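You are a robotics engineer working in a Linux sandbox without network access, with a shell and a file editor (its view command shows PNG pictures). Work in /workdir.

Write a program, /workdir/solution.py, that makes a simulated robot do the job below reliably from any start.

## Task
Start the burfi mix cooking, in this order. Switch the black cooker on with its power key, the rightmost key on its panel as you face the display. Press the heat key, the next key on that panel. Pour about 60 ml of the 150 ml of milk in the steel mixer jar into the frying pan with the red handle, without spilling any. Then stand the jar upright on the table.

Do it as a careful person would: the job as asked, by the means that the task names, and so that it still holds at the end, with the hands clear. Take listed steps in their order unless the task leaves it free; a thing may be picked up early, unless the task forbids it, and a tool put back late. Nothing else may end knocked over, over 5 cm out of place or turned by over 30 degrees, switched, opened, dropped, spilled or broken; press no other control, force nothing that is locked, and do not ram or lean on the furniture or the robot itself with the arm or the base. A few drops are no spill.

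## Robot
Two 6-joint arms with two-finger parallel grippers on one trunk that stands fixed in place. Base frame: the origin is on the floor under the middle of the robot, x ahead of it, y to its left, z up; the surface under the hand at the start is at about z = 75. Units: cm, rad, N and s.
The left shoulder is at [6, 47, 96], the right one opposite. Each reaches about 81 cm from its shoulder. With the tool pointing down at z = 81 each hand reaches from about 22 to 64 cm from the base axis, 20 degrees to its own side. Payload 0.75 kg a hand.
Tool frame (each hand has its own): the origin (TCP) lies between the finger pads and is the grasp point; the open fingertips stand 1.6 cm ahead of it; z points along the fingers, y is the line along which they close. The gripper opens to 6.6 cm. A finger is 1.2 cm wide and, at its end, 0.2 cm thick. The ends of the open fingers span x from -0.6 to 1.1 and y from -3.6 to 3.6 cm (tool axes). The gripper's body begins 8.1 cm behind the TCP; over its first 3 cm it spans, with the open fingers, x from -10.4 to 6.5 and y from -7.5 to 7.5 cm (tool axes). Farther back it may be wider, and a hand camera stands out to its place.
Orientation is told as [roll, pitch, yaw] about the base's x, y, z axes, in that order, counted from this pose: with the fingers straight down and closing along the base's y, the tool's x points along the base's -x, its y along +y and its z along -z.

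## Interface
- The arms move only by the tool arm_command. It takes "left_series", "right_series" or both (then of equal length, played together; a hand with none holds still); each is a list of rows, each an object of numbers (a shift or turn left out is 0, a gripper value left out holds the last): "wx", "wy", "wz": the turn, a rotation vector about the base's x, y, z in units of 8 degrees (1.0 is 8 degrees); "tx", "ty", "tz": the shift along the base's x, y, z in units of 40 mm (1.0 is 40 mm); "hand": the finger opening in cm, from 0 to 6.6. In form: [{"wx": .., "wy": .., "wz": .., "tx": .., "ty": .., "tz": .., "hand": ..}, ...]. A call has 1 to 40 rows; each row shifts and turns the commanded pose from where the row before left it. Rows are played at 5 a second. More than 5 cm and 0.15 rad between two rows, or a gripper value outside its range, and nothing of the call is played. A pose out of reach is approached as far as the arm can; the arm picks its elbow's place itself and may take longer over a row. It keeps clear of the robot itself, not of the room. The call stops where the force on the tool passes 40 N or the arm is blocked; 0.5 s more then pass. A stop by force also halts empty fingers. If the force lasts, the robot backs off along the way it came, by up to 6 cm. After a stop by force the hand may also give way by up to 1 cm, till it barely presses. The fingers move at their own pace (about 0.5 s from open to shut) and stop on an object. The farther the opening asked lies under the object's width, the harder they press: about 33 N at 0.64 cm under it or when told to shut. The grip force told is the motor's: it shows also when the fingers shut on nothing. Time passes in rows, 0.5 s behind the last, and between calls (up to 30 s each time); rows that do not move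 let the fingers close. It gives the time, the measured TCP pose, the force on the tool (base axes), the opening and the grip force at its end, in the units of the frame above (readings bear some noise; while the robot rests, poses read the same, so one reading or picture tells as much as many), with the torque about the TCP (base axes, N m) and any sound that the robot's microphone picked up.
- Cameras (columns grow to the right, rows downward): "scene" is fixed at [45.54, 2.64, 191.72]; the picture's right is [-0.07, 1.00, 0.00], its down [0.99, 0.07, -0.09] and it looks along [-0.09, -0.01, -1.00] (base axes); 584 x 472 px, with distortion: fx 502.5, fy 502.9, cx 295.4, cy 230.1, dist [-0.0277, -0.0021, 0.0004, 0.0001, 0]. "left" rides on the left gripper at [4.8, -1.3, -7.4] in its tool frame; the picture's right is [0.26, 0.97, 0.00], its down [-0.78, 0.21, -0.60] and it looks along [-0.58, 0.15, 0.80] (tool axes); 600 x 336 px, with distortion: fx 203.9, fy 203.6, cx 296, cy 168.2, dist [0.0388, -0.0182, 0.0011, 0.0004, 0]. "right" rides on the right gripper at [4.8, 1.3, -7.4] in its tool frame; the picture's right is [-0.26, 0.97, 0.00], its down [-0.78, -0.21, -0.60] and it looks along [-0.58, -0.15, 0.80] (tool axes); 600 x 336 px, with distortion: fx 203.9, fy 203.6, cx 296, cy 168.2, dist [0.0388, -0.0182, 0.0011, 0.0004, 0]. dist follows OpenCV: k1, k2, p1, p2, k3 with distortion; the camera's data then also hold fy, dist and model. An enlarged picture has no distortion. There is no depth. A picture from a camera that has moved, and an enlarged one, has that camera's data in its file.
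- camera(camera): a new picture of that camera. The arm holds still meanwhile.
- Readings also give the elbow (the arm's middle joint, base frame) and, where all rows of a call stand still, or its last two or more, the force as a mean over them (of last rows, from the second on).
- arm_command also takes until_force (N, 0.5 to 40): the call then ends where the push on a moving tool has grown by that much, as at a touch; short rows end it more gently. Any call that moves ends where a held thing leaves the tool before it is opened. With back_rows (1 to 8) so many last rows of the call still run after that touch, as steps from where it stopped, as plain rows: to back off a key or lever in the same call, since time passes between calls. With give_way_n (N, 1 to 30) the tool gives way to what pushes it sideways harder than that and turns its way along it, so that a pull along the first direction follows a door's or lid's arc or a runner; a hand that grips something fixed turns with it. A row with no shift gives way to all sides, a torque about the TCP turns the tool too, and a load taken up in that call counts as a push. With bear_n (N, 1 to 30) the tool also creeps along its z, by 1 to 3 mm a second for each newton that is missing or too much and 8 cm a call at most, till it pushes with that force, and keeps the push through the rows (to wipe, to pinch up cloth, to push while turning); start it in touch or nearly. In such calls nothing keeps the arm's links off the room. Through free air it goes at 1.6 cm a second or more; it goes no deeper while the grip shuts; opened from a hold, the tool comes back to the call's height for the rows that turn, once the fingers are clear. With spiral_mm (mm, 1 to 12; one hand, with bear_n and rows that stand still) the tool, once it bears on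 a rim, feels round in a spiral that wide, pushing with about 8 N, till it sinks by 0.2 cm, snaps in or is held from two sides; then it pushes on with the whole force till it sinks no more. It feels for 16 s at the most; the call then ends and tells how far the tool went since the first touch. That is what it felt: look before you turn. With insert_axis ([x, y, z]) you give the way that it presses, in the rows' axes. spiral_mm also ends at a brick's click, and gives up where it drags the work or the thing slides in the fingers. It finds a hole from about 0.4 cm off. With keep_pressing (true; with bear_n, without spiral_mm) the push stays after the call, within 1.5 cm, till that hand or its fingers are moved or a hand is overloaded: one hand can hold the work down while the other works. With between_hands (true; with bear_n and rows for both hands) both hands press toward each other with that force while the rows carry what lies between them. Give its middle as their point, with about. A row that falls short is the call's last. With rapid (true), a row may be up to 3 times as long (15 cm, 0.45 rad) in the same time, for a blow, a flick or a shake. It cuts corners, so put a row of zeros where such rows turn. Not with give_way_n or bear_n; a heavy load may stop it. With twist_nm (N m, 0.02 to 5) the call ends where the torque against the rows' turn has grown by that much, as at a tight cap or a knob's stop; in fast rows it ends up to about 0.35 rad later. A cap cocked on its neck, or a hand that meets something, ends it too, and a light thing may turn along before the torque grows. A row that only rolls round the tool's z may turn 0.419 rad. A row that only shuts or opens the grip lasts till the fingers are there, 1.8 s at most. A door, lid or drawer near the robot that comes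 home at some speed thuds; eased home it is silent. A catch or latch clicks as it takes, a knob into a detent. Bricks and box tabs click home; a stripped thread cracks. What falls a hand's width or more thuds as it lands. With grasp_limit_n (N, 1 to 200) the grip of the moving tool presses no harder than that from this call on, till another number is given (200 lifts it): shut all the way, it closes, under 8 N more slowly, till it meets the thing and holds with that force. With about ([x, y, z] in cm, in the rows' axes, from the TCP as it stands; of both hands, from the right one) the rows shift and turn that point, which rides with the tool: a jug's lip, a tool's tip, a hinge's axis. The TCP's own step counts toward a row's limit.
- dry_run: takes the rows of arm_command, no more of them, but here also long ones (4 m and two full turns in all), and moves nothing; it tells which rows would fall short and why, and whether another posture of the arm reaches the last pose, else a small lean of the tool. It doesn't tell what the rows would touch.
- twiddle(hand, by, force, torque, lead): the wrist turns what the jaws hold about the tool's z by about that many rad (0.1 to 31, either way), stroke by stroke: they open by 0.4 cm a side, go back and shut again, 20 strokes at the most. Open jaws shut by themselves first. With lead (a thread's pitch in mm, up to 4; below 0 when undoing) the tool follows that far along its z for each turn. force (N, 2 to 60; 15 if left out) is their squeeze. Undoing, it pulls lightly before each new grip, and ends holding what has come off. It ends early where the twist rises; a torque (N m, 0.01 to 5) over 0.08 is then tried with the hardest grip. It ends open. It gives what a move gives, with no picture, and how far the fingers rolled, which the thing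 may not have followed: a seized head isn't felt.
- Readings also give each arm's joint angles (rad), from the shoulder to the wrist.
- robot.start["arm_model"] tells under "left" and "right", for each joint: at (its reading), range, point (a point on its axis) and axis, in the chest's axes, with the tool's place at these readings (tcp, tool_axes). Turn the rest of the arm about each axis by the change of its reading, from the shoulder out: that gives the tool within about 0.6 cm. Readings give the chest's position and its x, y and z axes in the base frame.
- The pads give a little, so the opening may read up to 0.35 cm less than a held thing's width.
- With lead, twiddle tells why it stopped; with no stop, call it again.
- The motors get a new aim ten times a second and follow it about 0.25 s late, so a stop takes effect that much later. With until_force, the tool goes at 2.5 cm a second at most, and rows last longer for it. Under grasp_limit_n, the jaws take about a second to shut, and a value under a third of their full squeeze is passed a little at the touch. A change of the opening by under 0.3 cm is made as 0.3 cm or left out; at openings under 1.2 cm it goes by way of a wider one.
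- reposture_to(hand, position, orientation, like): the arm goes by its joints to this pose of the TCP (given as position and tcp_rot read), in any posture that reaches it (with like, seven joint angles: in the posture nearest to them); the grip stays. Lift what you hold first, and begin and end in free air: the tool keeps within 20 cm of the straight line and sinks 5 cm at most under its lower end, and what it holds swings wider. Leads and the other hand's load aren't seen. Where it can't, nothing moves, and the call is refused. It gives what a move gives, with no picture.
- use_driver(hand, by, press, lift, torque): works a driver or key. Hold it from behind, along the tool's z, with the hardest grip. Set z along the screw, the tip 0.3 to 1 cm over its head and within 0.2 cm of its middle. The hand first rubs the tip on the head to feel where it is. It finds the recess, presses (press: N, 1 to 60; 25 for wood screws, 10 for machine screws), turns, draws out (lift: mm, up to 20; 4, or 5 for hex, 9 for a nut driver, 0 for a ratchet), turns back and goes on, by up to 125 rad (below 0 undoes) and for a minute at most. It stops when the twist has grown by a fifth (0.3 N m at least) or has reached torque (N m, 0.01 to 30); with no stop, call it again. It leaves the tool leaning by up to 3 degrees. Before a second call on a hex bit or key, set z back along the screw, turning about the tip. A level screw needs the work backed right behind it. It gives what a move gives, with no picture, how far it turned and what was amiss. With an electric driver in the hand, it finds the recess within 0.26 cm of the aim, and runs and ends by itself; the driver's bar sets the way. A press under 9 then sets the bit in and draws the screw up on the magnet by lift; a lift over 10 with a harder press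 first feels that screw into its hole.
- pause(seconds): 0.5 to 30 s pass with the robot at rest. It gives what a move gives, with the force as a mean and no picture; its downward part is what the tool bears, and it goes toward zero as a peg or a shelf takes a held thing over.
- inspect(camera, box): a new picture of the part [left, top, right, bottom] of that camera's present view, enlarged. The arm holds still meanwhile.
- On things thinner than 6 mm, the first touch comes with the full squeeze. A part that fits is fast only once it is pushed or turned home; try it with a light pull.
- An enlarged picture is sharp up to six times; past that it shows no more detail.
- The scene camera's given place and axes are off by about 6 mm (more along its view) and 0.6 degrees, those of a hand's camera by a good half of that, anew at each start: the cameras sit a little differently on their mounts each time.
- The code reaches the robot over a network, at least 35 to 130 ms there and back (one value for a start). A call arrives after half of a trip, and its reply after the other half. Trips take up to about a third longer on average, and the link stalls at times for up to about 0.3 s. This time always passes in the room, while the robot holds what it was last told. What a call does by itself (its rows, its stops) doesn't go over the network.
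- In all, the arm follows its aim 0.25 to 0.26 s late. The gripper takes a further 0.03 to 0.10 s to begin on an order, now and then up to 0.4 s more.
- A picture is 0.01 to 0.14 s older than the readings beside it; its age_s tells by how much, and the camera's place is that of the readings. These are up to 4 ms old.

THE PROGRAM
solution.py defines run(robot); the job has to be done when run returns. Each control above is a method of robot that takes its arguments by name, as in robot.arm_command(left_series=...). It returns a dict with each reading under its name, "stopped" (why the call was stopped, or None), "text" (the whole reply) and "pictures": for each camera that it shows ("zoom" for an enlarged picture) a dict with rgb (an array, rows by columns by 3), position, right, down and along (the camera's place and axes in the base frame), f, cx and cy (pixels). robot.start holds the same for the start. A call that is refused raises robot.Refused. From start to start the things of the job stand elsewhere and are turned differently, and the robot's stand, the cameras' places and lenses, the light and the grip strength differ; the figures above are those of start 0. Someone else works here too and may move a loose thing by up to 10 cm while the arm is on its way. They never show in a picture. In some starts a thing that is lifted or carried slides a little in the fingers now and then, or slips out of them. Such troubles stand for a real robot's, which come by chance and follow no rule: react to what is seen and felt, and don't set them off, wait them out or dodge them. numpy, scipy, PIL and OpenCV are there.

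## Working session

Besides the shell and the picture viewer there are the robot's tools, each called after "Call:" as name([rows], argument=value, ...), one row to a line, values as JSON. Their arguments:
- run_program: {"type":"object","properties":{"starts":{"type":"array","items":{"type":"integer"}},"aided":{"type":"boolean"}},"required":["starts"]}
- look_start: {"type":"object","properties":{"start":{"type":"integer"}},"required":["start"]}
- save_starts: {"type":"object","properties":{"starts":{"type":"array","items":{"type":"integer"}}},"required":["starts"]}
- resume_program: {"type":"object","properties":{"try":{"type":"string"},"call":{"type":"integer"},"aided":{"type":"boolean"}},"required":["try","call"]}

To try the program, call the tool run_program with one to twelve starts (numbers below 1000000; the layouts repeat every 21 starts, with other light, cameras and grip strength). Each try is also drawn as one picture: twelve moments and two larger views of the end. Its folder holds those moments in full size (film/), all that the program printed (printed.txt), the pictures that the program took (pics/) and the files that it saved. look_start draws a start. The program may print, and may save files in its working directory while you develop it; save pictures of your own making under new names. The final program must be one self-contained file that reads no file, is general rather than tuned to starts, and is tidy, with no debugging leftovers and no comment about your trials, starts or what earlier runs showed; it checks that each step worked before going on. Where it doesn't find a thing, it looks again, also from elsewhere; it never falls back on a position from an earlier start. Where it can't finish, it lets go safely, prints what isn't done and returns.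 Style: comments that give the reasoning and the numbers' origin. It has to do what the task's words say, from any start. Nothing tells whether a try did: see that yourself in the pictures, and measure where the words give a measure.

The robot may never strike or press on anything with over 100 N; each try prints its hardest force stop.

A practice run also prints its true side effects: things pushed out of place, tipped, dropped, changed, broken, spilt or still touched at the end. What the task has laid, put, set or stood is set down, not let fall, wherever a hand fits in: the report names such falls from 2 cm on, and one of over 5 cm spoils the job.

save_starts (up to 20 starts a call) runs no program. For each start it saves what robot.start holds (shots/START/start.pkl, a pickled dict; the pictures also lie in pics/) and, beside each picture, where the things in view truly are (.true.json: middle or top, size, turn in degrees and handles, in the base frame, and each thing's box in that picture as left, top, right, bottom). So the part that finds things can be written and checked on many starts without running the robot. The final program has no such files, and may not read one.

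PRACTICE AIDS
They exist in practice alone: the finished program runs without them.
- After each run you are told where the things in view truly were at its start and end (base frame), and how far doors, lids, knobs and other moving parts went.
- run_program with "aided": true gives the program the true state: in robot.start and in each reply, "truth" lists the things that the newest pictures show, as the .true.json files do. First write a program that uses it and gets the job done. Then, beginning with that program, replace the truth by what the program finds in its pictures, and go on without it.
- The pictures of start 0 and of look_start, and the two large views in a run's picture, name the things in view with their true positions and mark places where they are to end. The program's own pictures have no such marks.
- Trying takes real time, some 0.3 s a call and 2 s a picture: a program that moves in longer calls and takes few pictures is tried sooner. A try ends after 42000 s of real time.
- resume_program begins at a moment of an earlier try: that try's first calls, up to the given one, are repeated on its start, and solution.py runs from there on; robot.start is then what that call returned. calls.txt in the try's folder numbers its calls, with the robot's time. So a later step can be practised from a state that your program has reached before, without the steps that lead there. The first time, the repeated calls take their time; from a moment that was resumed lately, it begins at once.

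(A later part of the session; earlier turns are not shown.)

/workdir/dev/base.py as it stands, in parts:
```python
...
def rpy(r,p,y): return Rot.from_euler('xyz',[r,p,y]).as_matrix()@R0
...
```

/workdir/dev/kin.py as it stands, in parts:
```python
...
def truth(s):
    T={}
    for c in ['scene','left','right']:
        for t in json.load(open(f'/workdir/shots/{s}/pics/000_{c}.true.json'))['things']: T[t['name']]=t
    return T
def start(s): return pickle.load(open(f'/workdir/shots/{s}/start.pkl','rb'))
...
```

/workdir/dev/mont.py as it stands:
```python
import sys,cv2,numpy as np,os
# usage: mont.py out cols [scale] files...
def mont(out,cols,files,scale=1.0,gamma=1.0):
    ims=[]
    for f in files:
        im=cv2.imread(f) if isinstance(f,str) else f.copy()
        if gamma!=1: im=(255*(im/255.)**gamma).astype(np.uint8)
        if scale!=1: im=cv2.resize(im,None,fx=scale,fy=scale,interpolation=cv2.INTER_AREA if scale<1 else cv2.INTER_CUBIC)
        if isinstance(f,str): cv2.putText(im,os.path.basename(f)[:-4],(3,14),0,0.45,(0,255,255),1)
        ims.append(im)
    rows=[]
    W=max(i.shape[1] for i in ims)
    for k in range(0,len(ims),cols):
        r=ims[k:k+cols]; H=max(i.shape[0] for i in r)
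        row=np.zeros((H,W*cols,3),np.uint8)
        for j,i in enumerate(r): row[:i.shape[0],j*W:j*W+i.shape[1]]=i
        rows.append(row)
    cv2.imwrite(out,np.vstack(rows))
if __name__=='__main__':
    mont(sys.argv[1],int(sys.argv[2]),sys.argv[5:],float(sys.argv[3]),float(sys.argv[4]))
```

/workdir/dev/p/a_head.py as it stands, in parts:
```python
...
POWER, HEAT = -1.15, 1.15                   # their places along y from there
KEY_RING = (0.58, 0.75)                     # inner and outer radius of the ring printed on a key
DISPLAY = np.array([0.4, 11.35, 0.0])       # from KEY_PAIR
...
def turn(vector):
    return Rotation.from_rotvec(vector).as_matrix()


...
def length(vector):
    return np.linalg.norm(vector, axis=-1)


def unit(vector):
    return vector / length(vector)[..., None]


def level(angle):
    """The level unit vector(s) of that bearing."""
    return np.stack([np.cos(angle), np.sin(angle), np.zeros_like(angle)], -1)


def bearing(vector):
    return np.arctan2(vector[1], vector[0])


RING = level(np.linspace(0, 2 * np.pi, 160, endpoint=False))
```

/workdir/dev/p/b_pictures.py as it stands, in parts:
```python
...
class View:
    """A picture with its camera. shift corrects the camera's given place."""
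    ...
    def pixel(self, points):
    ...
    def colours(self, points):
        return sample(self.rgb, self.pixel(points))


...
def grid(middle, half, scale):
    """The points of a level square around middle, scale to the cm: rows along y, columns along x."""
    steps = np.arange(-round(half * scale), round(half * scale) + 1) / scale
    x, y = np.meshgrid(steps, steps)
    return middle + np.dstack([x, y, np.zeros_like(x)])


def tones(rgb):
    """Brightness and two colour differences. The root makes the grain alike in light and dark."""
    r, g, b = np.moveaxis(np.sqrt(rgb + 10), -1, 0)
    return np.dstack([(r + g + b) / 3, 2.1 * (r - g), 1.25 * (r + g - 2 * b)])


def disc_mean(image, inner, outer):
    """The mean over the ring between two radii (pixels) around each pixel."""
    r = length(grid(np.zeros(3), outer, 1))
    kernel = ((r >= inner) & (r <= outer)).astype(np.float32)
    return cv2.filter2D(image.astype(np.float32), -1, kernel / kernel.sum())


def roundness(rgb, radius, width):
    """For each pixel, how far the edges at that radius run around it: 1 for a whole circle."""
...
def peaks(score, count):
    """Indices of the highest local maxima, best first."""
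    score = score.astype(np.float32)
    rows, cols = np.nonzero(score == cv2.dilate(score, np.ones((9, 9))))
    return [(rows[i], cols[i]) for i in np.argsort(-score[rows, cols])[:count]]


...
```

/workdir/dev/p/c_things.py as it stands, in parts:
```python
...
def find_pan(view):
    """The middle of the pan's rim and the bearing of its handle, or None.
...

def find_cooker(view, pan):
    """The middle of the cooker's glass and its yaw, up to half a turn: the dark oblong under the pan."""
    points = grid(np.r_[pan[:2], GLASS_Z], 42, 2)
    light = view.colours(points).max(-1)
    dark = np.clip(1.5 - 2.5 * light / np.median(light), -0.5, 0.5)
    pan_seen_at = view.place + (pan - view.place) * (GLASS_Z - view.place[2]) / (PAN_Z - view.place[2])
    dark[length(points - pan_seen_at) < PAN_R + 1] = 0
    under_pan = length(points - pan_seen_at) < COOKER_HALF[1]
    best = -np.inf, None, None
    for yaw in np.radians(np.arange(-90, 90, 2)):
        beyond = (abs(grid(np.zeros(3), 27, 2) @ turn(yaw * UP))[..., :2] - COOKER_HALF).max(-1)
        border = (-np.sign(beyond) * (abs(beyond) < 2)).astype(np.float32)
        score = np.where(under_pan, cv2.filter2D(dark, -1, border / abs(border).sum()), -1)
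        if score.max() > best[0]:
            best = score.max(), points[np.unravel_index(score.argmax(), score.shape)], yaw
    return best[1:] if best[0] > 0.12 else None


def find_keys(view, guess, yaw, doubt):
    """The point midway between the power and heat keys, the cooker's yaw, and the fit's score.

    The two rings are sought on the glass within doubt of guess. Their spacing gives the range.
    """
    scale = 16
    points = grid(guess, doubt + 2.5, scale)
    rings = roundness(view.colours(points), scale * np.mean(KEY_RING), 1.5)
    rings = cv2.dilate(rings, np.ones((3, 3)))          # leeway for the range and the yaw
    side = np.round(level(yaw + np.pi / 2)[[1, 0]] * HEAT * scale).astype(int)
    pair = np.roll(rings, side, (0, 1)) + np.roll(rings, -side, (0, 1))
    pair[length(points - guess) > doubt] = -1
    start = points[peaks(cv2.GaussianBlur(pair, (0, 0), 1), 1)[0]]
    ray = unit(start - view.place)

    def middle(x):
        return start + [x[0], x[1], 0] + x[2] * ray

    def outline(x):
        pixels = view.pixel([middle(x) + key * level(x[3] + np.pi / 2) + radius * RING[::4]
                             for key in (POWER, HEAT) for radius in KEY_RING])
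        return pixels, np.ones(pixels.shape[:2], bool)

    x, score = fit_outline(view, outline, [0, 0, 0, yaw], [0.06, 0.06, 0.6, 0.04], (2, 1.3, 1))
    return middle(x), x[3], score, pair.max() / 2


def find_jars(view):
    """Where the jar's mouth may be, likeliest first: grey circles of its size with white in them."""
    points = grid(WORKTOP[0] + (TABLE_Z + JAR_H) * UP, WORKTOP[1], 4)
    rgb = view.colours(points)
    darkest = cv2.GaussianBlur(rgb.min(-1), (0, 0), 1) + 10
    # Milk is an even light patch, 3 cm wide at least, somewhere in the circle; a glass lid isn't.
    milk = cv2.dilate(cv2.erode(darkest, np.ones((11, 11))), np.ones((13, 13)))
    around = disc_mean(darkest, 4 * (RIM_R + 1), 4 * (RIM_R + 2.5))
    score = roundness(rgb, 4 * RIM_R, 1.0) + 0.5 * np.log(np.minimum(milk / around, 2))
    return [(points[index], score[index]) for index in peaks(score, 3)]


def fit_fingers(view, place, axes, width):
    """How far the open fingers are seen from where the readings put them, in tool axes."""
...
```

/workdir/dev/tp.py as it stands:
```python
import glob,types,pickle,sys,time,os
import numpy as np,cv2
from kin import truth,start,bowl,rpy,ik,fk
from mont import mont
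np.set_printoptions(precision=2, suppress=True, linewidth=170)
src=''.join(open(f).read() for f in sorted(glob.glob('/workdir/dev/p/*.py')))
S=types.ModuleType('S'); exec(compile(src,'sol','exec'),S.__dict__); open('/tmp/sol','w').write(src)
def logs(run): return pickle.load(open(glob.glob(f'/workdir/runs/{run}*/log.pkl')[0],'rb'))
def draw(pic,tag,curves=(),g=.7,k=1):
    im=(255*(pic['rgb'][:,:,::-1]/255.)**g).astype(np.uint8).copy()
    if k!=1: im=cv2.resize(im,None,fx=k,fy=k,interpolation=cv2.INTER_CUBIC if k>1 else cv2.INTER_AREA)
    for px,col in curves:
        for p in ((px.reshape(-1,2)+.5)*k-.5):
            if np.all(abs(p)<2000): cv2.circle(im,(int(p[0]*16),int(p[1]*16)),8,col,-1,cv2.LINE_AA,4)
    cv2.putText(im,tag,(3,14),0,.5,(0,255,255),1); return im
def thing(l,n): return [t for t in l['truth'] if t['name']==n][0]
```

View /workdir/view/a.png

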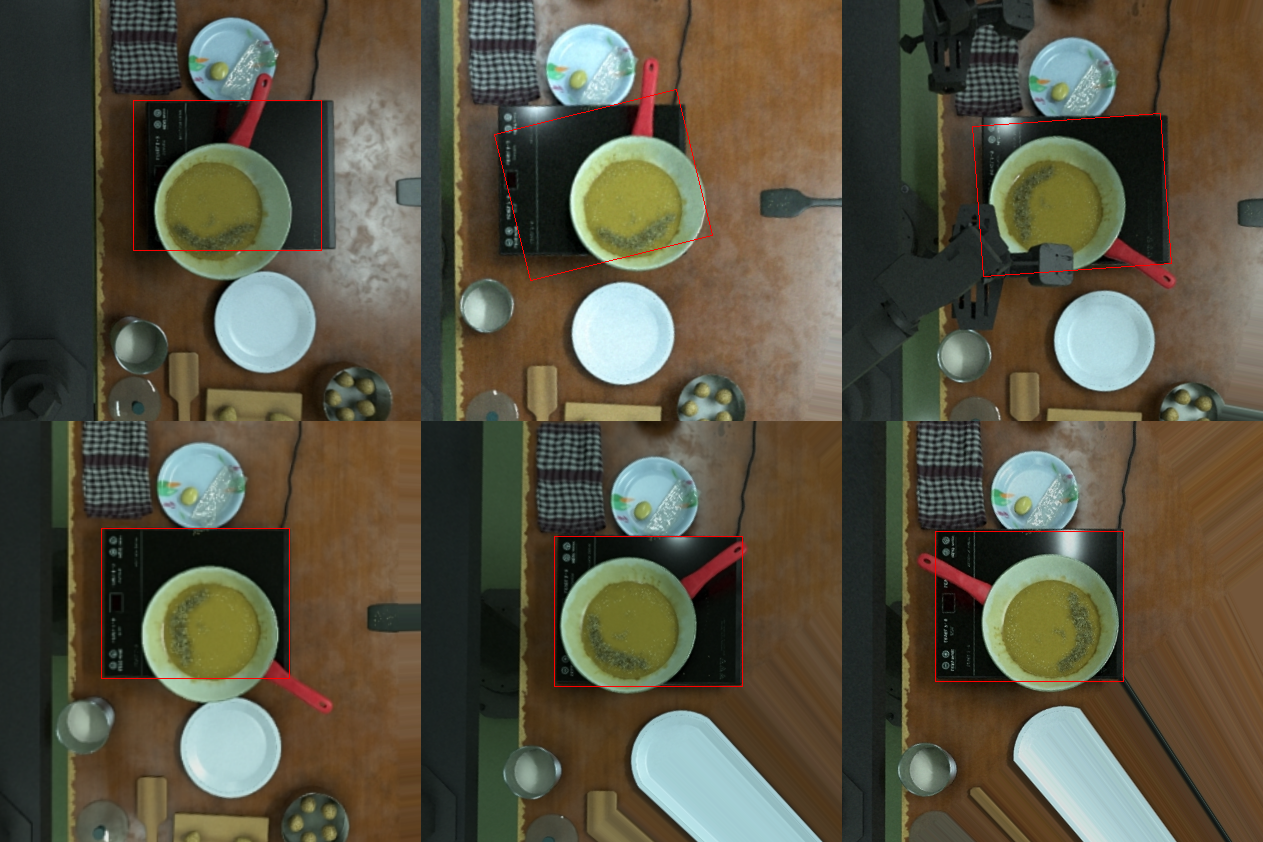

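```bash
cd /workdir/dev; python - <<'E'
s=open('p/c_things.py').read()
old=s[s.index("def find_cooker"):s.index("def find_keys")]
new='''def find_cooker(view, pan):
    """The middle of the cooker's glass and its yaw, or None: the dark oblong under the pan.

    The yaw is that of the end nearer to the robot, where a cooker has its panel.
    """
    points = grid(np.r_[pan[:2], GLASS_Z], 48, 2)
    red = cv2.GaussianBlur(np.log(view.colours(points)[..., 0] + 10), (0, 0), 0.7)
    rise = np.dstack(np.gradient(red)[::-1])
    rise /= length(rise)[..., None] + 0.05
    rise[length(points - pan) < PAN_R + 3.5] = 0
    best = 0.25, None                       # a quarter of the outline at least must show
    for yaw in np.radians(np.arange(-90, 90, 2)):
        beyond = (abs(grid(np.zeros(3), 26, 2) @ turn(yaw * UP))[..., :2] - COOKER_HALF).max(-1)
        outward = np.dstack(np.gradient(np.tanh(beyond / 0.4))[::-1])
        score = sum(cv2.filter2D(rise[..., i], -1, outward[..., i]) for i in (0, 1))
        score = np.where(length(points - pan) < 24, score / length(outward).sum(), 0)
        if score.max() > best[0]:
            best = score.max(), (points[peaks(score, 1)[0]], yaw)
    DBG['cook']=best[0]
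    return best[1]

DBG={}
'''
s=s.replace(old,new); open('p/c_things.py','w').write(s)
E
cat > u1.py <<'E'
from tp import *
pics=[(s,[l for l in logs(f'009_start{s}') if l['tag']=='park' and l['cam']=='scene'][0]['pic']) for s in (0,2,9,10,13,14,17,19)]+[(s,start(s)['pictures']['scene']) for s in range(40)]
for s,p in pics:
    T=truth(s); v=S.View(p); t0=time.time(); out=[s]
    pan=S.find_pan(v); c=S.find_cooker(v,pan[0])
    out+=['NO COOKER'] if c is None else [c[0][:2]-T['induction cooker']['centre'][:2],round(np.degrees(c[1])),round(float(S.DBG['cook']),2)]
    print(*out,round(time.time()-t0,2))
E
python u1.py | paste - - - -
cat > u4.py <<'E'
from tp import *
ims=[]
for s in (0,2,9,10,13,14,17,19):
    L={l['tag']:l for l in logs(f'009_start{s}')}; key=np.array(truth(s)['power key']['centre'])+[0,1.15,.1]
    for t in ('panel','key 6','key 3.5','key 1.5','key full'):
        v=S.View(L[t]['pic']); t0=time.time(); m,yaw,q,r=S.find_keys(v,key,0.,4.)
        print(s,t,m-key,round(np.degrees(yaw),1),round(q,2),round(float(r),2),round(time.time()-t0,2))
        if t in('key 6','key 1.5'): ims.append(draw(L[t]['pic'],f'{s} {t}',[(v.pixel([m+k*S.level(yaw+np.pi/2)+rr*S.RING[::4] for k in(-1.15,1.15) for rr in S.KEY_RING]),(0,0,255))])[:280,100:500])
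    m,yaw,q,r=S.find_keys(S.View(L['key 6']['pic']),key+[5,5,0],0.,2.); print('   false',round(q,2),round(float(r),2))
mont('/workdir/view/a.png',4,ims)
E
python u4.py
```

```text
0 [0.47 0.83] 0 0.67 0.61	2 [0.3  1.33] 0 0.57 0.59	9 [-1.87  2.  ] 0 0.49 0.61	10 [ 0.97 -0.17] 0 0.49 0.6
13 [ 0.47 -0.5 ] 0 0.4 0.62	14 [-0.7  0.5] 0 0.61 0.59	17 [0.13 0.67] 0 0.51 0.6	19 [ 0.63 -2.  ] 0 0.73 0.6
0 [0.8  0.83] 0 0.61 0.6	1 [ 0.8  -2.17] 0 0.52 0.6	2 [0.3  1.33] 0 0.57 0.6	3 [0.63 0.17] 0 0.56 0.61
4 [0.47 0.17] 0 0.5 0.61	5 [0.47 0.17] 0 0.59 0.59	6 [0.13 0.  ] 0 0.68 0.59	7 [-0.03  0.67] 0 0.58 0.6
8 [0.8 1. ] 0 0.63 0.59	9 [-1.7   2.17] 0 0.36 0.6	10 [ 0.97 -0.17] 0 0.45 0.6	11 [-0.37  1.  ] 0 0.52 0.59
12 [-0.53  1.67] -4 0.42 0.59	13 [0.8 1. ] -4 0.34 0.59	14 [-0.7  0.5] 0 0.62 0.59	15 [-0.53 -1.  ] 0 0.5 0.61
16 [-0.37 -0.67] 0 0.52 0.63	17 [0.13 0.67] 0 0.51 0.62	18 [-1.53  0.33] 0 0.68 0.62	19 [ 0.8 -2. ] 0 0.6 0.61
20 [-0.03  1.  ] 0 0.56 0.6	21 [-1.2   0.83] 0 0.71 0.61	22 [-0.37  0.17] -2 0.44 0.63	23 [-0.7 -0.5] 0 0.54 0.62
24 [-0.2  0. ] 0 0.63 0.61	25 [-0.53  1.17] 0 0.6 0.63	26 [ 0.47 -0.33] 0 0.59 0.62	27 [0.47 0.67] 0 0.68 0.6
28 [-0.03  1.5 ] 0 0.6 0.59	29 [-0.2  1.5] 0 0.6 0.58	30 [ 0.97 -0.17] 0 0.47 0.59	31 [0.3 0. ] 0 0.54 0.62
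32 [ 0.3  -0.33] 0 0.52 0.61	33 [0.3  0.83] 0 0.47 0.6	34 [-0.53  0.33] 0 0.46 0.61	35 [-1.2   1.83] 0 0.55 0.59
36 [1.13 0.67] 0 0.61 0.61	37 [0.3 0. ] 0 0.52 0.59	38 [-0.87 -0.33] 0 0.53 0.58	39 [-0.7  -1.33] 0 0.66 0.59
0 panel [ 0.96  0.72 -0.5 ] 0.2 1.24 0.94 0.06
0 key 6 [ 0.55 -0.63 -1.85] -2.0 1.2 0.85 0.05
0 key 3.5 [ 0.69 -0.26 -1.79] 0.3 1.22 0.91 0.04
0 key 1.5 [ 0.67 -0.44 -1.45] -1.2 1.13 0.89 0.05
0 key full [ 0.21 -0.68 -0.73] -0.5 1.24 0.91 0.04
   false 0.87 0.16
2 panel [ 0.57  0.81 -0.2 ] 0.8 1.27 0.95 0.04
2 key 6 [ 0.77  0.12 -1.57] 5.6 1.25 0.9 0.04
2 key 3.5 [ 0.67  0.27 -1.39] 6.0 1.21 0.88 0.04
2 key 1.5 [ 0.36 -0.08 -0.69] 7.3 1.17 0.86 0.04
2 key full [ 0.31 -0.13 -0.64] 7.6 1.33 0.89 0.04
   false 0.78 0.22
9 panel [-0.5   1.96 -0.49] -0.9 1.22 0.94 0.04
9 key 6 [ 0.95  0.43 -0.85] 0.5 1.29 0.93 0.04
9 key 3.5 [ 0.89  0.48 -0.69] 0.5 1.29 0.93 0.04
9 key 1.5 [ 0.82  0.53 -0.53] 0.1 1.25 0.91 0.05
9 key full [ 0.23 -0.04  0.36] 3.2 1.18 0.85 0.04
   false 0.91 0.21
10 panel [ 0.9  -0.16  0.06] 0.2 1.29 0.94 0.04
10 key 6 [ 0.21  0.56 -1.08] -2.9 1.27 0.93 0.04
10 key 3.5 [ 0.18  0.54 -0.85] -2.8 1.27 0.92 0.04
10 key 1.5 [ 0.11  0.45 -0.61] -2.1 1.23 0.75 0.04
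10 key full [ 0.09  0.56 -0.81] 1.4 1.33 0.77 0.03
   false 0.92 0.25
13 panel [ 0.49 -0.82 -1.87] -1.3 1.26 0.9 0.04
13 key 6 [ 0.26  1.32 -0.46] -1.5 1.26 0.93 0.04
13 key 3.5 [ 0.12  1.2  -0.19] -1.7 1.25 0.91 0.04
13 key 1.5 [-0.04  1.1   0.01] -2.8 1.22 0.9 0.04
13 key full [0.02 1.04 0.02] 1.1 1.33 0.89 0.03
   false 0.74 0.16
14 panel [-0.71  0.42  0.1 ] 0.1 1.24 0.95 0.04
14 key 6 [-0.13  0.56 -1.3 ] -1.5 1.27 0.92 0.04
14 key 3.5 [-0.11  0.68 -1.08] -1.0 1.25 0.93 0.04
14 key 1.5 [-0.15  0.74 -0.89] -1.0 1.23 0.92 0.04
14 key full [-0.47  0.28 -0.38] 0.2 1.31 0.93 0.03
   false 0.55 0.16
17 panel [0.29 0.5  0.  ] -0.0 1.3 0.94 0.04
17 key 6 [ 0.81  0.04 -1.96] 2.1 1.23 0.9 0.04
17 key 3.5 [ 0.88  0.1  -1.78] 1.7 1.21 0.88 0.04
17 key 1.5 [ 0.53 -0.35 -0.95] 3.2 1.16 0.86 0.04
17 key full [ 0.42 -0.44 -0.76] 3.2 1.25 0.9 0.04
   false 0.74 0.24
19 panel [ 0.59 -2.09  0.12] -0.3 1.22 0.94 0.04
19 key 6 [ 0.89 -0.22 -1.54] -5.6 1.22 0.86 0.04
19 key 3.5 [ 0.29 -0.19 -0.37] -2.1 1.17 0.91 0.04
19 key 1.5 [ 0.29 -0.22 -0.36] -2.3 1.34 0.85 0.04
19 key full [ 0.35 -0.24 -0.49] -1.0 1.2 0.87 0.03
   false 0.95 0.24
```

View /workdir/view/a.png

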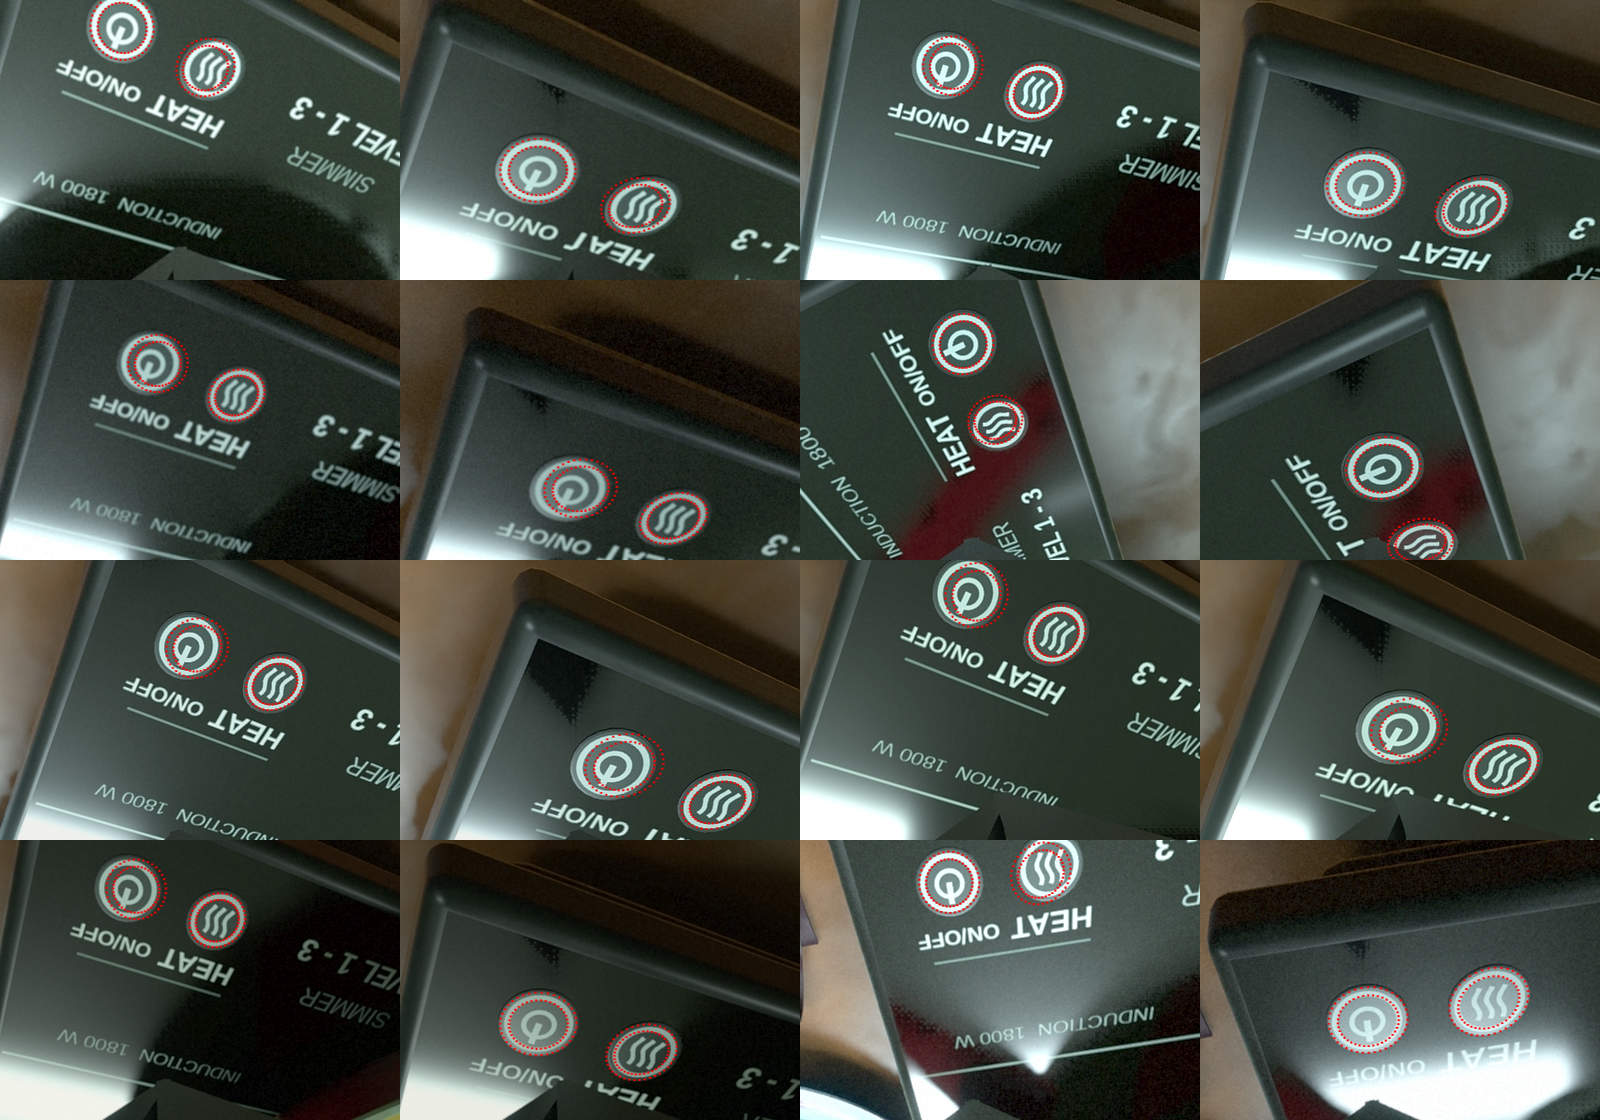

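```bash
cd /workdir/dev; python - <<'E'
s=open('p/c_things.py').read()
old=s[s.index("def find_keys"):s.index("def find_jars")]
new='''def find_keys(view, guess, yaw, doubt):
    """The point midway between the power and heat keys and the cooker's yaw, or None.

    The two white rings are sought on the glass within doubt of guess. Their spacing gives the
    range, which the readings get wrong by a centimetre.
    """
    scale = 24
    points = grid(guess, doubt + 2.5, scale)
    rings = roundness(view.colours(points), scale * KEY_RING, 2.5)
    rings = cv2.dilate(rings, np.ones((5, 5)))          # leeway for the range and the yaw
    side = np.round(level(yaw + np.pi / 2)[[1, 0]] * HEAT * scale).astype(int)
    pair = np.minimum(np.roll(rings, side, (0, 1)), np.roll(rings, -side, (0, 1)))
    pair = np.where(length(points - guess) < doubt, cv2.GaussianBlur(pair, (0, 0), 2), 0)
    DBG['keys']=pair.max()
    if pair.max() < 0.5:                    # keys give 0.75 and more, lettering 0.25
        return None
    middle = points[peaks(pair, 1)[0]]
    for _ in range(3):
        keys = []
        for key in (POWER, HEAT):
            points = grid(middle + key * level(yaw + np.pi / 2), 1.3, 50)
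            light = tones(view.colours(points))[..., 0]
            inner, outer = 50 * KEY_RING - 4, 50 * KEY_RING + 4
            ridge = disc_mean(light, inner, outer) - disc_mean(light, outer, outer + 6) / 2 \\
                - disc_mean(light, inner - 6, inner) / 2
            weight = np.maximum(ridge - 0.8 * ridge[45:-45, 45:-45].max(), 0)[45:-45, 45:-45]
            keys.append(np.tensordot(weight, points[45:-45, 45:-45], 2) / weight.sum())
        span = keys[1] - keys[0]
        middle = view.place + (np.mean(keys, 0) - view.place) * (HEAT - POWER) / length(span)
        yaw = bearing(span) - np.pi / 2
    return middle, yaw


'''
s=s.replace(old,new); open('p/c_things.py','w').write(s)
s=open('p/a_head.py').read()
s=s.replace("KEY_RING = (0.58, 0.75)                     # inner and outer radius of the ring printed on a key","KEY_RING = 0.62                             # radius of the white ring printed on a key")
open('p/a_head.py','w').write(s)
E
cat > u4.py <<'E'
from tp import *
ims=[]; prof=[]
for s in (0,2,9,10,13,14,17,19):
    L={l['tag']:l for l in logs(f'009_start{s}')}; key=np.array(truth(s)['power key']['centre'])+[0,1.15,.1]; out=[]
    for t in ('panel','key 6','key 3.5','key 1.5','key full'):
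        v=S.View(L[t]['pic']); t0=time.time(); m,yaw=S.find_keys(v,key,0.,4.)
        out+=[m-key,round(np.degrees(yaw),1),round(float(S.DBG['keys']),2)]
        if t in('key 6','key 1.5'): ims.append(draw(L[t]['pic'],f'{s} {t}',[(v.pixel([m+k*S.level(yaw+np.pi/2)+S.KEY_RING*S.RING[::4] for k in(-1.15,1.15)]),(0,0,255))])[:280,100:500])
        if t=='key 3.5': prof.append(v.colours(m-1.15*S.level(yaw+np.pi/2)+S.RING[:,None]*np.arange(.4,.95,.025)[:,None]).mean((0,2)))
    print(s,*out,round(time.time()-t0,2))
    S.find_keys(S.View(L['key 6']['pic']),key+[5,5,0],0.,3.); print('   false',round(float(S.DBG['keys']),2))
print(np.c_[np.arange(.4,.95,.025),np.mean(prof,0)].T)
mont('/workdir/view/a.png',4,ims)
E
python u4.py
```

```text
0 [ 0.79  0.62 -1.21] 0.3 0.89 [ 0.02 -0.88 -0.71] -1.1 0.77 [ 0.08 -0.77 -0.71] -0.8 0.83 [ 0.13 -0.71 -0.67] -0.3 0.8 [ 0.14 -0.72 -0.72] -0.4 0.81 0.06
   false 0.14
2 [ 0.32  0.53 -0.93] 0.8 0.89 [ 0.26 -0.38 -0.4 ] 7.0 0.77 [ 0.15 -0.25 -0.4 ] 7.3 0.76 [ 0.15 -0.2  -0.4 ] 7.6 0.73 [ 0.16 -0.22 -0.43] 7.6 0.76 0.06
   false 0.16
9 [-0.53  1.88 -0.49] -0.5 0.87 [ 0.42 -0.1   0.28] 2.0 0.86 [ 0.35 -0.07  0.26] 2.2 0.85 [ 0.28 -0.03  0.28] 2.3 0.84 [ 0.3  -0.03  0.22] 2.3 0.72 0.06
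   false 0.22
10 [ 0.91 -0.21  0.13] 0.1 0.88 [ 0.01 -0.06  0.09] -2.1 0.88 [-0.01 -0.07  0.08] -2.0 0.89 [-0.05 -0.09  0.08] -2.1 0.56 [-0.03 -0.09  0.05] -2.0 0.59 0.06
   false 0.15
13 [ 0.41 -0.    0.15] -0.5 0.85 [-0.3   0.67  0.76] -0.4 0.85 [-0.43  0.56  0.78] -0.6 0.84 [-0.53  0.49  0.77] -0.7 0.82 [-0.52  0.48  0.73] -0.8 0.81 0.06
   false 0.13
14 [-0.84  0.42 -0.08] 0.1 0.9 [-0.65 -0.02 -0.02] -0.6 0.88 [-0.64  0.07 -0.02] -0.5 0.88 [-0.68  0.13 -0.03] -0.3 0.88 [-0.67  0.12 -0.07] -0.2 0.88 0.06
   false 0.1
17 [ 0.19  0.46 -0.12] -0.1 0.89 [ 0.25 -0.46 -0.69] 3.6 0.8 [ 0.31 -0.43 -0.72] 3.6 0.78 [ 0.34 -0.44 -0.72] 3.6 0.73 [ 0.35 -0.45 -0.75] 3.6 0.77 0.06
   false 0.17
19 [ 0.53 -1.7   1.69] -0.2 0.89 [ 0.13 -0.18 -0.2 ] -1.9 0.77 [ 0.17 -0.2  -0.21] -2.1 0.85 [ 0.18 -0.23 -0.22] -2.1 0.77 [ 0.17 -0.25 -0.25] -2.2 0.77 0.06
   false 0.18
[[  0.4    0.43   0.45   0.48   0.5    0.53   0.55   0.58   0.6    0.63   0.65   0.68   0.7    0.73   0.75   0.78   0.8    0.83   0.85   0.88   0.9    0.93]
 [ 77.49  77.43  77.04  74.49  71.02  78.09 138.93 188.51 191.13 192.34 173.6  105.11  73.18  68.92  58.56  41.69  29.44  29.3   29.58  29.59  29.65  29.72]]
```

```bash
cd /workdir/dev; sed -i 's/KEY_RING = 0.62 /KEY_RING = 0.61 /' p/a_head.py; sed -i 's/50 \* KEY_RING - 4, 50 \* KEY_RING + 4/50 * KEY_RING - 3.5, 50 * KEY_RING + 3.5/' p/c_things.py; cat > u5.py <<'E'
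from tp import *
D=[]
for s in (0,2,9,10,13,14,17,19):
    L=logs(f'009_start{s}'); l=[l for l in L if l['tag']=='park' and l['cam']=='right'][0]
    D.append((s,l,S.View(l['pic']),np.array(l['read']['right_position']),rpy(*l['read']['right_tcp_rot']),{l['tag']:l for l in L}))
def tot(): return np.mean([S.fit_fingers(v,p,R,6.6)[1] for s,l,v,p,R,_ in D])
best=[]
for b in (.5,.7,.9,1.1,1.3):
    S.BACK=np.array([.66,b,-2]); best.append((tot(),b))
print(best); S.BACK=np.array([.66,max(best)[1],-2]); best=[]
for f in (.4,.55,.66,.8,.95):
    S.FLANK=np.array([-f,0,-2]); best.append((tot(),f))
print(best); S.FLANK=np.array([-max(best)[1],0,-2]); ims=[]
for s,l,v,p,R,L in D:
    x,q=S.fit_fingers(v,p,R,6.6); print(s,x,round(q,2)); E=[]
    for side in(-1,1):
        n,f=np.array([[.6,side*3.3,1.6],[-.6,side*3.3,1.6]]); b=n+[0,side*.15,0]
        E+=[np.linspace(n,f,8),np.linspace(f,f+S.FLANK,8),np.linspace(b,b+S.BACK*[1,side,1],8)]
    ims.append(draw(l['pic'],'',[(v.pixel(p+(np.array(E)+x)@R.T),(0,0,255))],g=.55,k=2)[160:420,320:860])
    k=L['key 3.5']; kv=S.View(k['pic']); p=np.array(k['read']['right_position']); R=rpy(*k['read']['right_tcp_rot'])
    ims.append(cv2.resize(draw(k['pic'],'',[(kv.pixel(p+(np.array([[.6,0,1.6]])+x)@R.T),(0,0,255))],g=.5)[220:330,170:400],(540,260)))
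mont('/workdir/view/a.png',4,ims)
E
python u5.py
```

```text
[(np.float64(1.2035551820388442), 0.5), (np.float64(1.1995110793797652), 0.7), (np.float64(1.2114782786871792), 0.9), (np.float64(1.2099918350861902), 1.1), (np.float64(1.2064536057370412), 1.3)]
[(np.float64(1.3139027143749127), 0.4), (np.float64(1.2610377591044346), 0.55), (np.float64(1.2114782786871792), 0.66), (np.float64(1.153671228645522), 0.8), (np.float64(1.1242027393912788), 0.95)]
0 [0.69 0.04 0.02] 1.38
2 [ 0.51  0.08 -0.04] 1.4
9 [ 0.43 -0.37 -0.27] 1.25
10 [ 0.72 -0.08 -0.17] 1.45
13 [0.5  0.04 0.07] 1.38
14 [ 1.04  0.5  -0.19] 1.28
17 [ 0.36 -0.31  0.23] 1.04
19 [ 0.45 -0.11  0.16] 1.33
```

View /workdir/view/a.png

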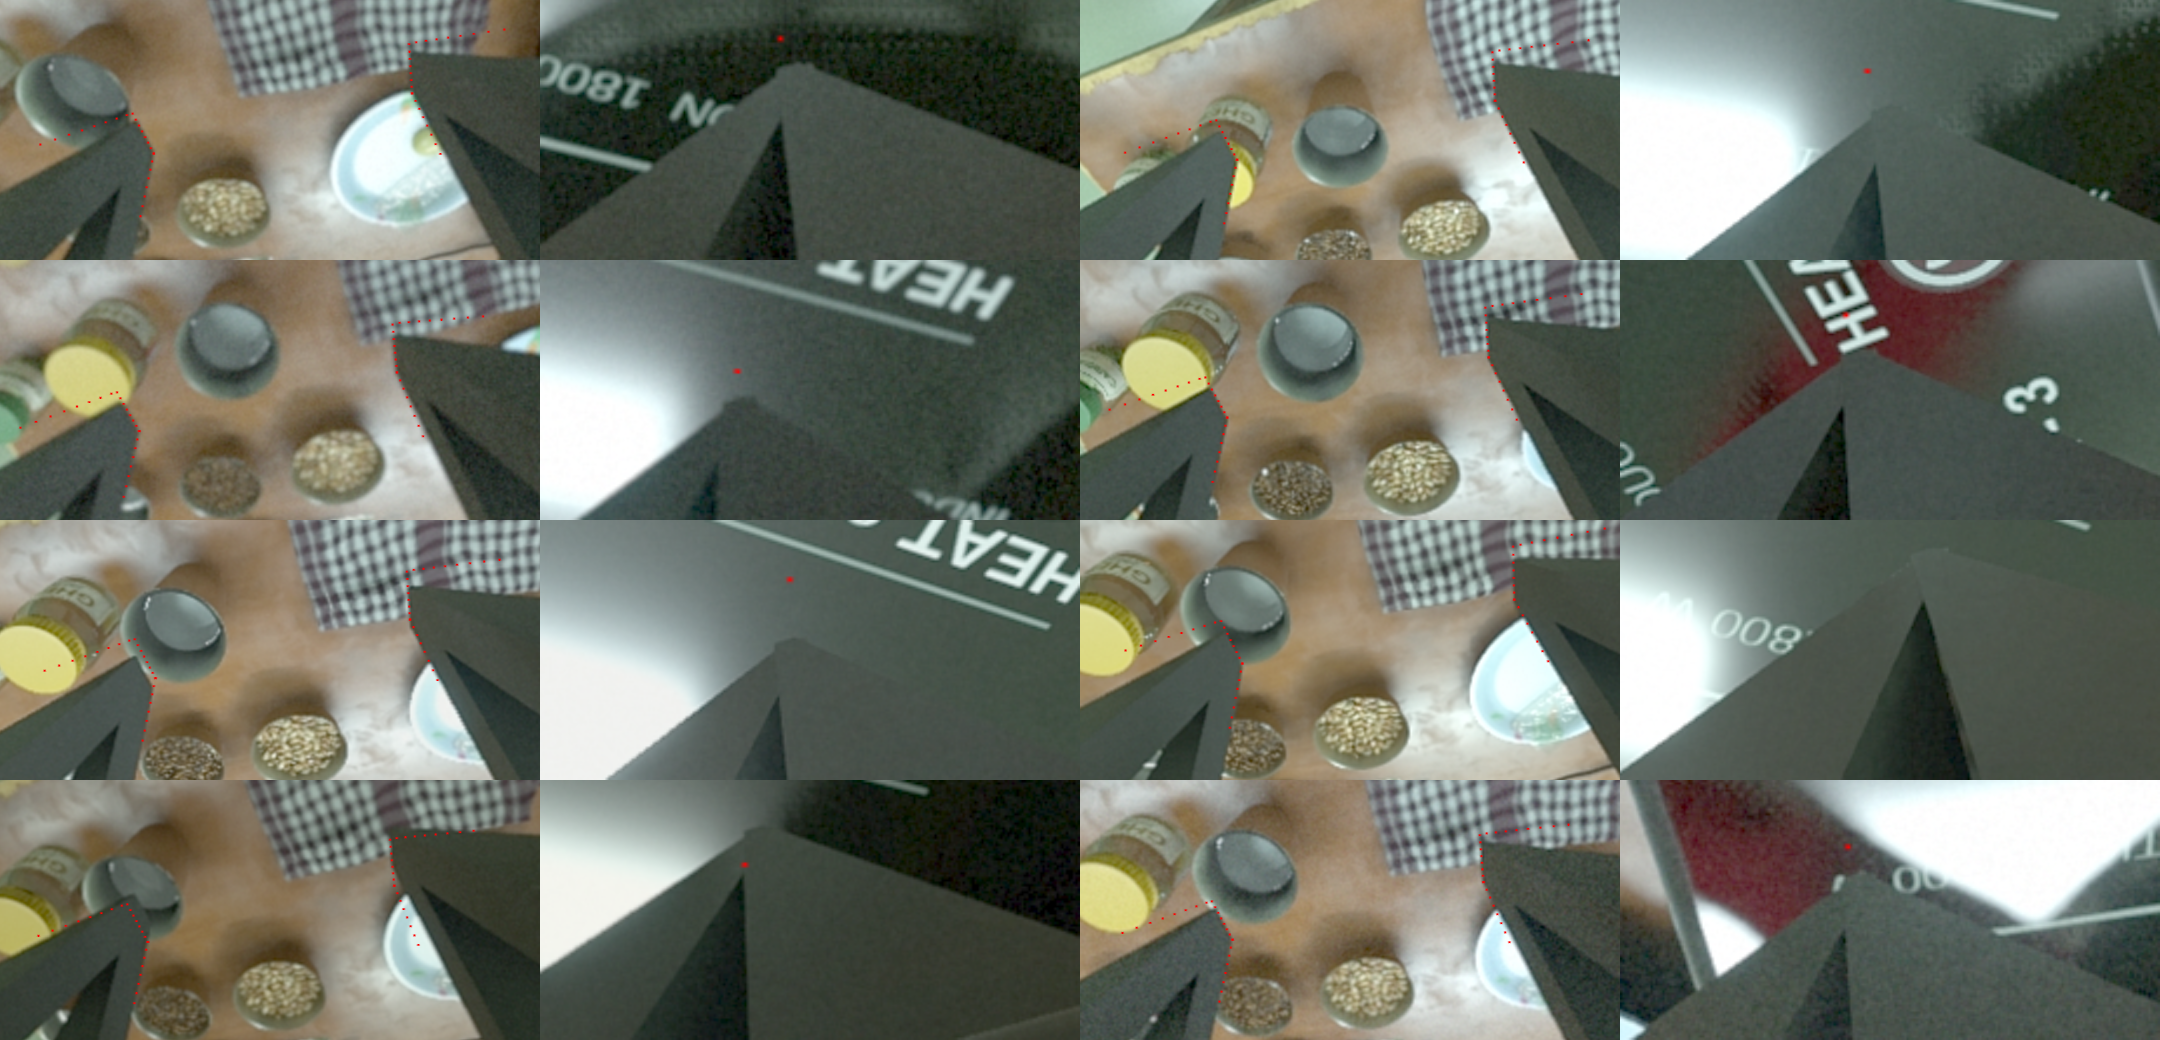

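```bash
cd /workdir/dev; cat > u6.py <<'E'
from tp import *
from scipy.optimize import least_squares
D=[]
for s in (0,2,9,10,13,14,17,19):
    L=logs(f'009_start{s}'); l=[l for l in L if l['tag']=='park' and l['cam']=='right'][0]
    D.append((s,l,S.View(l['pic']),np.array(l['read']['right_position']),rpy(*l['read']['right_tcp_rot']),{l['tag']:l for l in L}))
# hand-read corners (2x crop): left near, left far, right near, right far, then points on left flank, left back, right flank, right back
M={0:[(157,160),(173,190),(432,93),(433,130),(146,330),(0,243),(556,340),(600,101)],
   2:[(160,171),(176,201),(435,103),(435,141),(151,340),(0,257),(549,340),(600,114)],
   9:[(142,182),(158,211),(416,115),(417,153),(130,340),(0,259),(523,340),(600,133)],
   10:[(150,168),(167,200),(428,98),(429,137),(138,340),(0,249),(547,340),(600,110)],
   13:[(156,176),(172,206),(429,106),(430,144),(146,340),(0,260),(543,340),(600,119)]}
def res(x):
    xn,xf,fl,bx,by=x[:5]; out=[]
    for k,(s,m) in enumerate(M.items()):
        _,l,v,p,R,_=D[k]; sh=x[5+3*k:8+3*k]; m=(np.array(m)+.5)/2-.5+[150,60]; px=lambda P:v.pixel(p+R@(np.array(P)+sh))
        for j,sg in enumerate((-1,1)):
            n=np.array([xn,3.3*sg,1.6]); f=np.array([xf,3.3*sg,1.6])
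            out+=list(px(n)-m[2*j])+list(px(f)-m[2*j+1])
            for a,d,q in((f,[-fl,0,-1],m[4+2*j]),(n,[bx,by*sg,-1],m[5+2*j])):
                u=S.unit(px(a+2*np.array(d))-px(a)); w=q-px(a); out.append(u[0]*w[1]-u[1]*w[0])
        out+=list(sh*1.)
    return np.array(out)
r=least_squares(res,np.r_[.6,-.5,.2,.2,.4,np.zeros(15)]); print(r.x[:5],r.x[5:].reshape(-1,3),np.abs(r.fun).max())
E
python u6.py
```

```text
[ 0.93 -0.02  0.13  0.21  0.47] [[ 0.14  0.17 -0.  ]
 [-0.07  0.17 -0.1 ]
 [-0.09 -0.22 -0.42]
 [ 0.12  0.05 -0.26]
 [-0.1   0.12 -0.2 ]] 4.565704300977522
```

```bash
cd /workdir/dev; cat >> u6.py <<'E'
print(r.fun.reshape(5,-1))
def res(x):
    out=[]
    for k,(s,m) in enumerate(M.items()):
        _,l,v,p,R,_=D[k]; sh=x[10+3*k:13+3*k]; m=(np.array(m)+.5)/2-.5+[150,60]; px=lambda P:v.pixel(p+R@(np.array(P)+sh))
        for j,sg in enumerate((-1,1)):
            xn,xf,fl,bx,by=x[5*j:5*j+5]
            n=np.array([xn,3.3*sg,1.6]); f=np.array([xf,3.3*sg,1.6])
            out+=list(px(n)-m[2*j])+list(px(f)-m[2*j+1])
            for a,d,q in((f,[-fl,0,-1],m[4+2*j]),(n,[bx,by*sg,-1],m[5+2*j])):
                u=S.unit(px(a+2*np.array(d))-px(a)); w=q-px(a); out.append(u[0]*w[1]-u[1]*w[0])
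            out.append(x[3]-x[8]); out.append(x[4]-x[9])
        out+=list(sh*1.)
    return np.array(out)
r=least_squares(res,np.r_[.6,-.5,.2,.2,.4,.6,-.5,.2,.2,.4,np.zeros(15)]); print(r.x[:10],r.x[10:].reshape(-1,3),np.abs(r.fun).max()); print(r.fun.reshape(5,-1))
E
python u6.py
```

```text
[ 0.93 -0.02  0.13  0.21  0.47] [[ 0.14  0.17 -0.  ]
 [-0.07  0.17 -0.1 ]
 [-0.09 -0.22 -0.42]
 [ 0.12  0.05 -0.26]
 [-0.1   0.12 -0.2 ]] 4.565704300977522
[[ 1.84  0.05  2.03  0.72 -2.92  0.26  1.66 -0.5   2.2   0.37 -2.87  1.33  0.14  0.17 -0.  ]
 [ 1.73 -0.95  1.8  -0.55 -3.53  0.63  1.31 -0.17  2.27 -0.17 -2.11 -0.3  -0.07  0.17 -0.1 ]
 [ 1.18 -0.83  1.93  0.05 -2.85  0.29  2.86 -0.85  3.84 -0.84 -4.57 -0.05 -0.09 -0.22 -0.42]
 [ 1.98 -0.5   1.96 -0.76 -3.32 -0.42  2.43  0.43  3.05  0.43 -3.43  0.42  0.12  0.05 -0.26]
 [ 1.44 -1.61  1.67 -1.24 -3.24  0.07  2.41  0.11  2.99  0.09 -3.11 -0.67 -0.1   0.12 -0.2 ]]
[ 0.91 -0.02  0.22  0.14  0.76  0.95  0.01  0.04  0.12  0.75] [[ 0.14  0.05  0.02]
 [-0.08  0.07 -0.09]
 [-0.09 -0.3  -0.43]
 [ 0.13 -0.06 -0.25]
 [-0.1   0.02 -0.2 ]] 2.196535590474724
[[ 0.04  0.69  0.08  0.86  0.18  0.28  0.02  0.01 -1.2  -0.41 -0.51  0.18  0.77  0.53  0.02  0.01  0.14  0.05  0.02]
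 [ 0.08 -0.1  -0.   -0.19 -0.4   0.32  0.02  0.01 -1.22  0.12 -0.13 -0.14  1.09 -0.66  0.02  0.01 -0.08  0.07 -0.09]
 [-0.34  0.08  0.26  0.5   0.38  0.15  0.02  0.01  0.87 -0.61  1.96 -0.8  -2.2   0.69  0.02  0.01 -0.09 -0.3  -0.43]
 [ 0.17  0.21  0.01 -0.52 -0.05 -0.52  0.02  0.01 -0.15  0.52  0.61  0.28 -0.17  0.09  0.02  0.01  0.13 -0.06 -0.25]
 [-0.16 -0.75 -0.08 -0.85 -0.1  -0.25  0.02  0.01  0.03  0.4   0.74  0.12 -0.13 -0.74  0.02  0.01 -0.1   0.02 -0.2 ]]
```

```bash
cd /workdir/dev; cat >> u6.py <<'E'
def res(x):
    out=[]
    for k,(s,m) in enumerate(M.items()):
        _,l,v,p,R,_=D[k]; sh=x[6+3*k:9+3*k]; m=(np.array(m)+.5)/2-.5+[150,60]; px=lambda P:v.pixel(p+R@(np.array(P)+sh))
        for j,sg in enumerate((-1,1)):
            xn,xf,fl,fy,bx,by=x[:6]
            n=np.array([xn,3.3*sg,1.6]); f=np.array([xf,3.3*sg,1.6])
            out+=list(px(n)-m[2*j])+list(px(f)-m[2*j+1])
            for a,d,q in((f,[-fl,fy*sg,-1],m[4+2*j]),(n,[bx,by*sg,-1],m[5+2*j])):
                u=S.unit(px(a+2*np.array(d))-px(a)); w=q-px(a); out.append(u[0]*w[1]-u[1]*w[0])
        out+=list(sh*1.)
    return np.array(out)
r=least_squares(res,np.r_[.6,-.5,.2,0,.2,.4,np.zeros(15)]); print('SYM',r.x[:6],r.x[6:].reshape(-1,3),np.abs(r.fun).max()); print(r.fun.reshape(5,-1))
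E
python u6.py | sed -n '/SYM/,$p'
```

```text
SYM [ 0.92 -0.01  0.49  0.17  0.15  0.68] [[ 0.16  0.07 -0.  ]
 [-0.07  0.08 -0.1 ]
 [-0.11 -0.34 -0.37]
 [ 0.13 -0.06 -0.26]
 [-0.1   0.01 -0.19]] 1.138009402338355
[[-0.04  0.33  0.11  0.72  0.21  0.36 -0.59 -0.14  0.07  0.37 -0.01  1.06  0.16  0.07 -0.  ]
 [ 0.06 -0.52  0.06 -0.42 -0.66  0.54 -0.84  0.4   0.22  0.01  0.83 -0.33 -0.07  0.08 -0.1 ]
 [-0.65 -0.28 -0.01  0.21  0.66  0.16 -0.3   0.04  0.84 -0.46 -0.58  0.11 -0.11 -0.34 -0.37]
 [-0.03 -0.14 -0.1  -0.7   0.15 -0.48 -0.1   0.93  0.65  0.53 -0.28  0.3   0.13 -0.06 -0.26]
 [-0.25 -1.14 -0.09 -1.09 -0.23 -0.06 -0.04  0.79  0.66  0.34  0.05 -0.67 -0.1   0.01 -0.19]]
```

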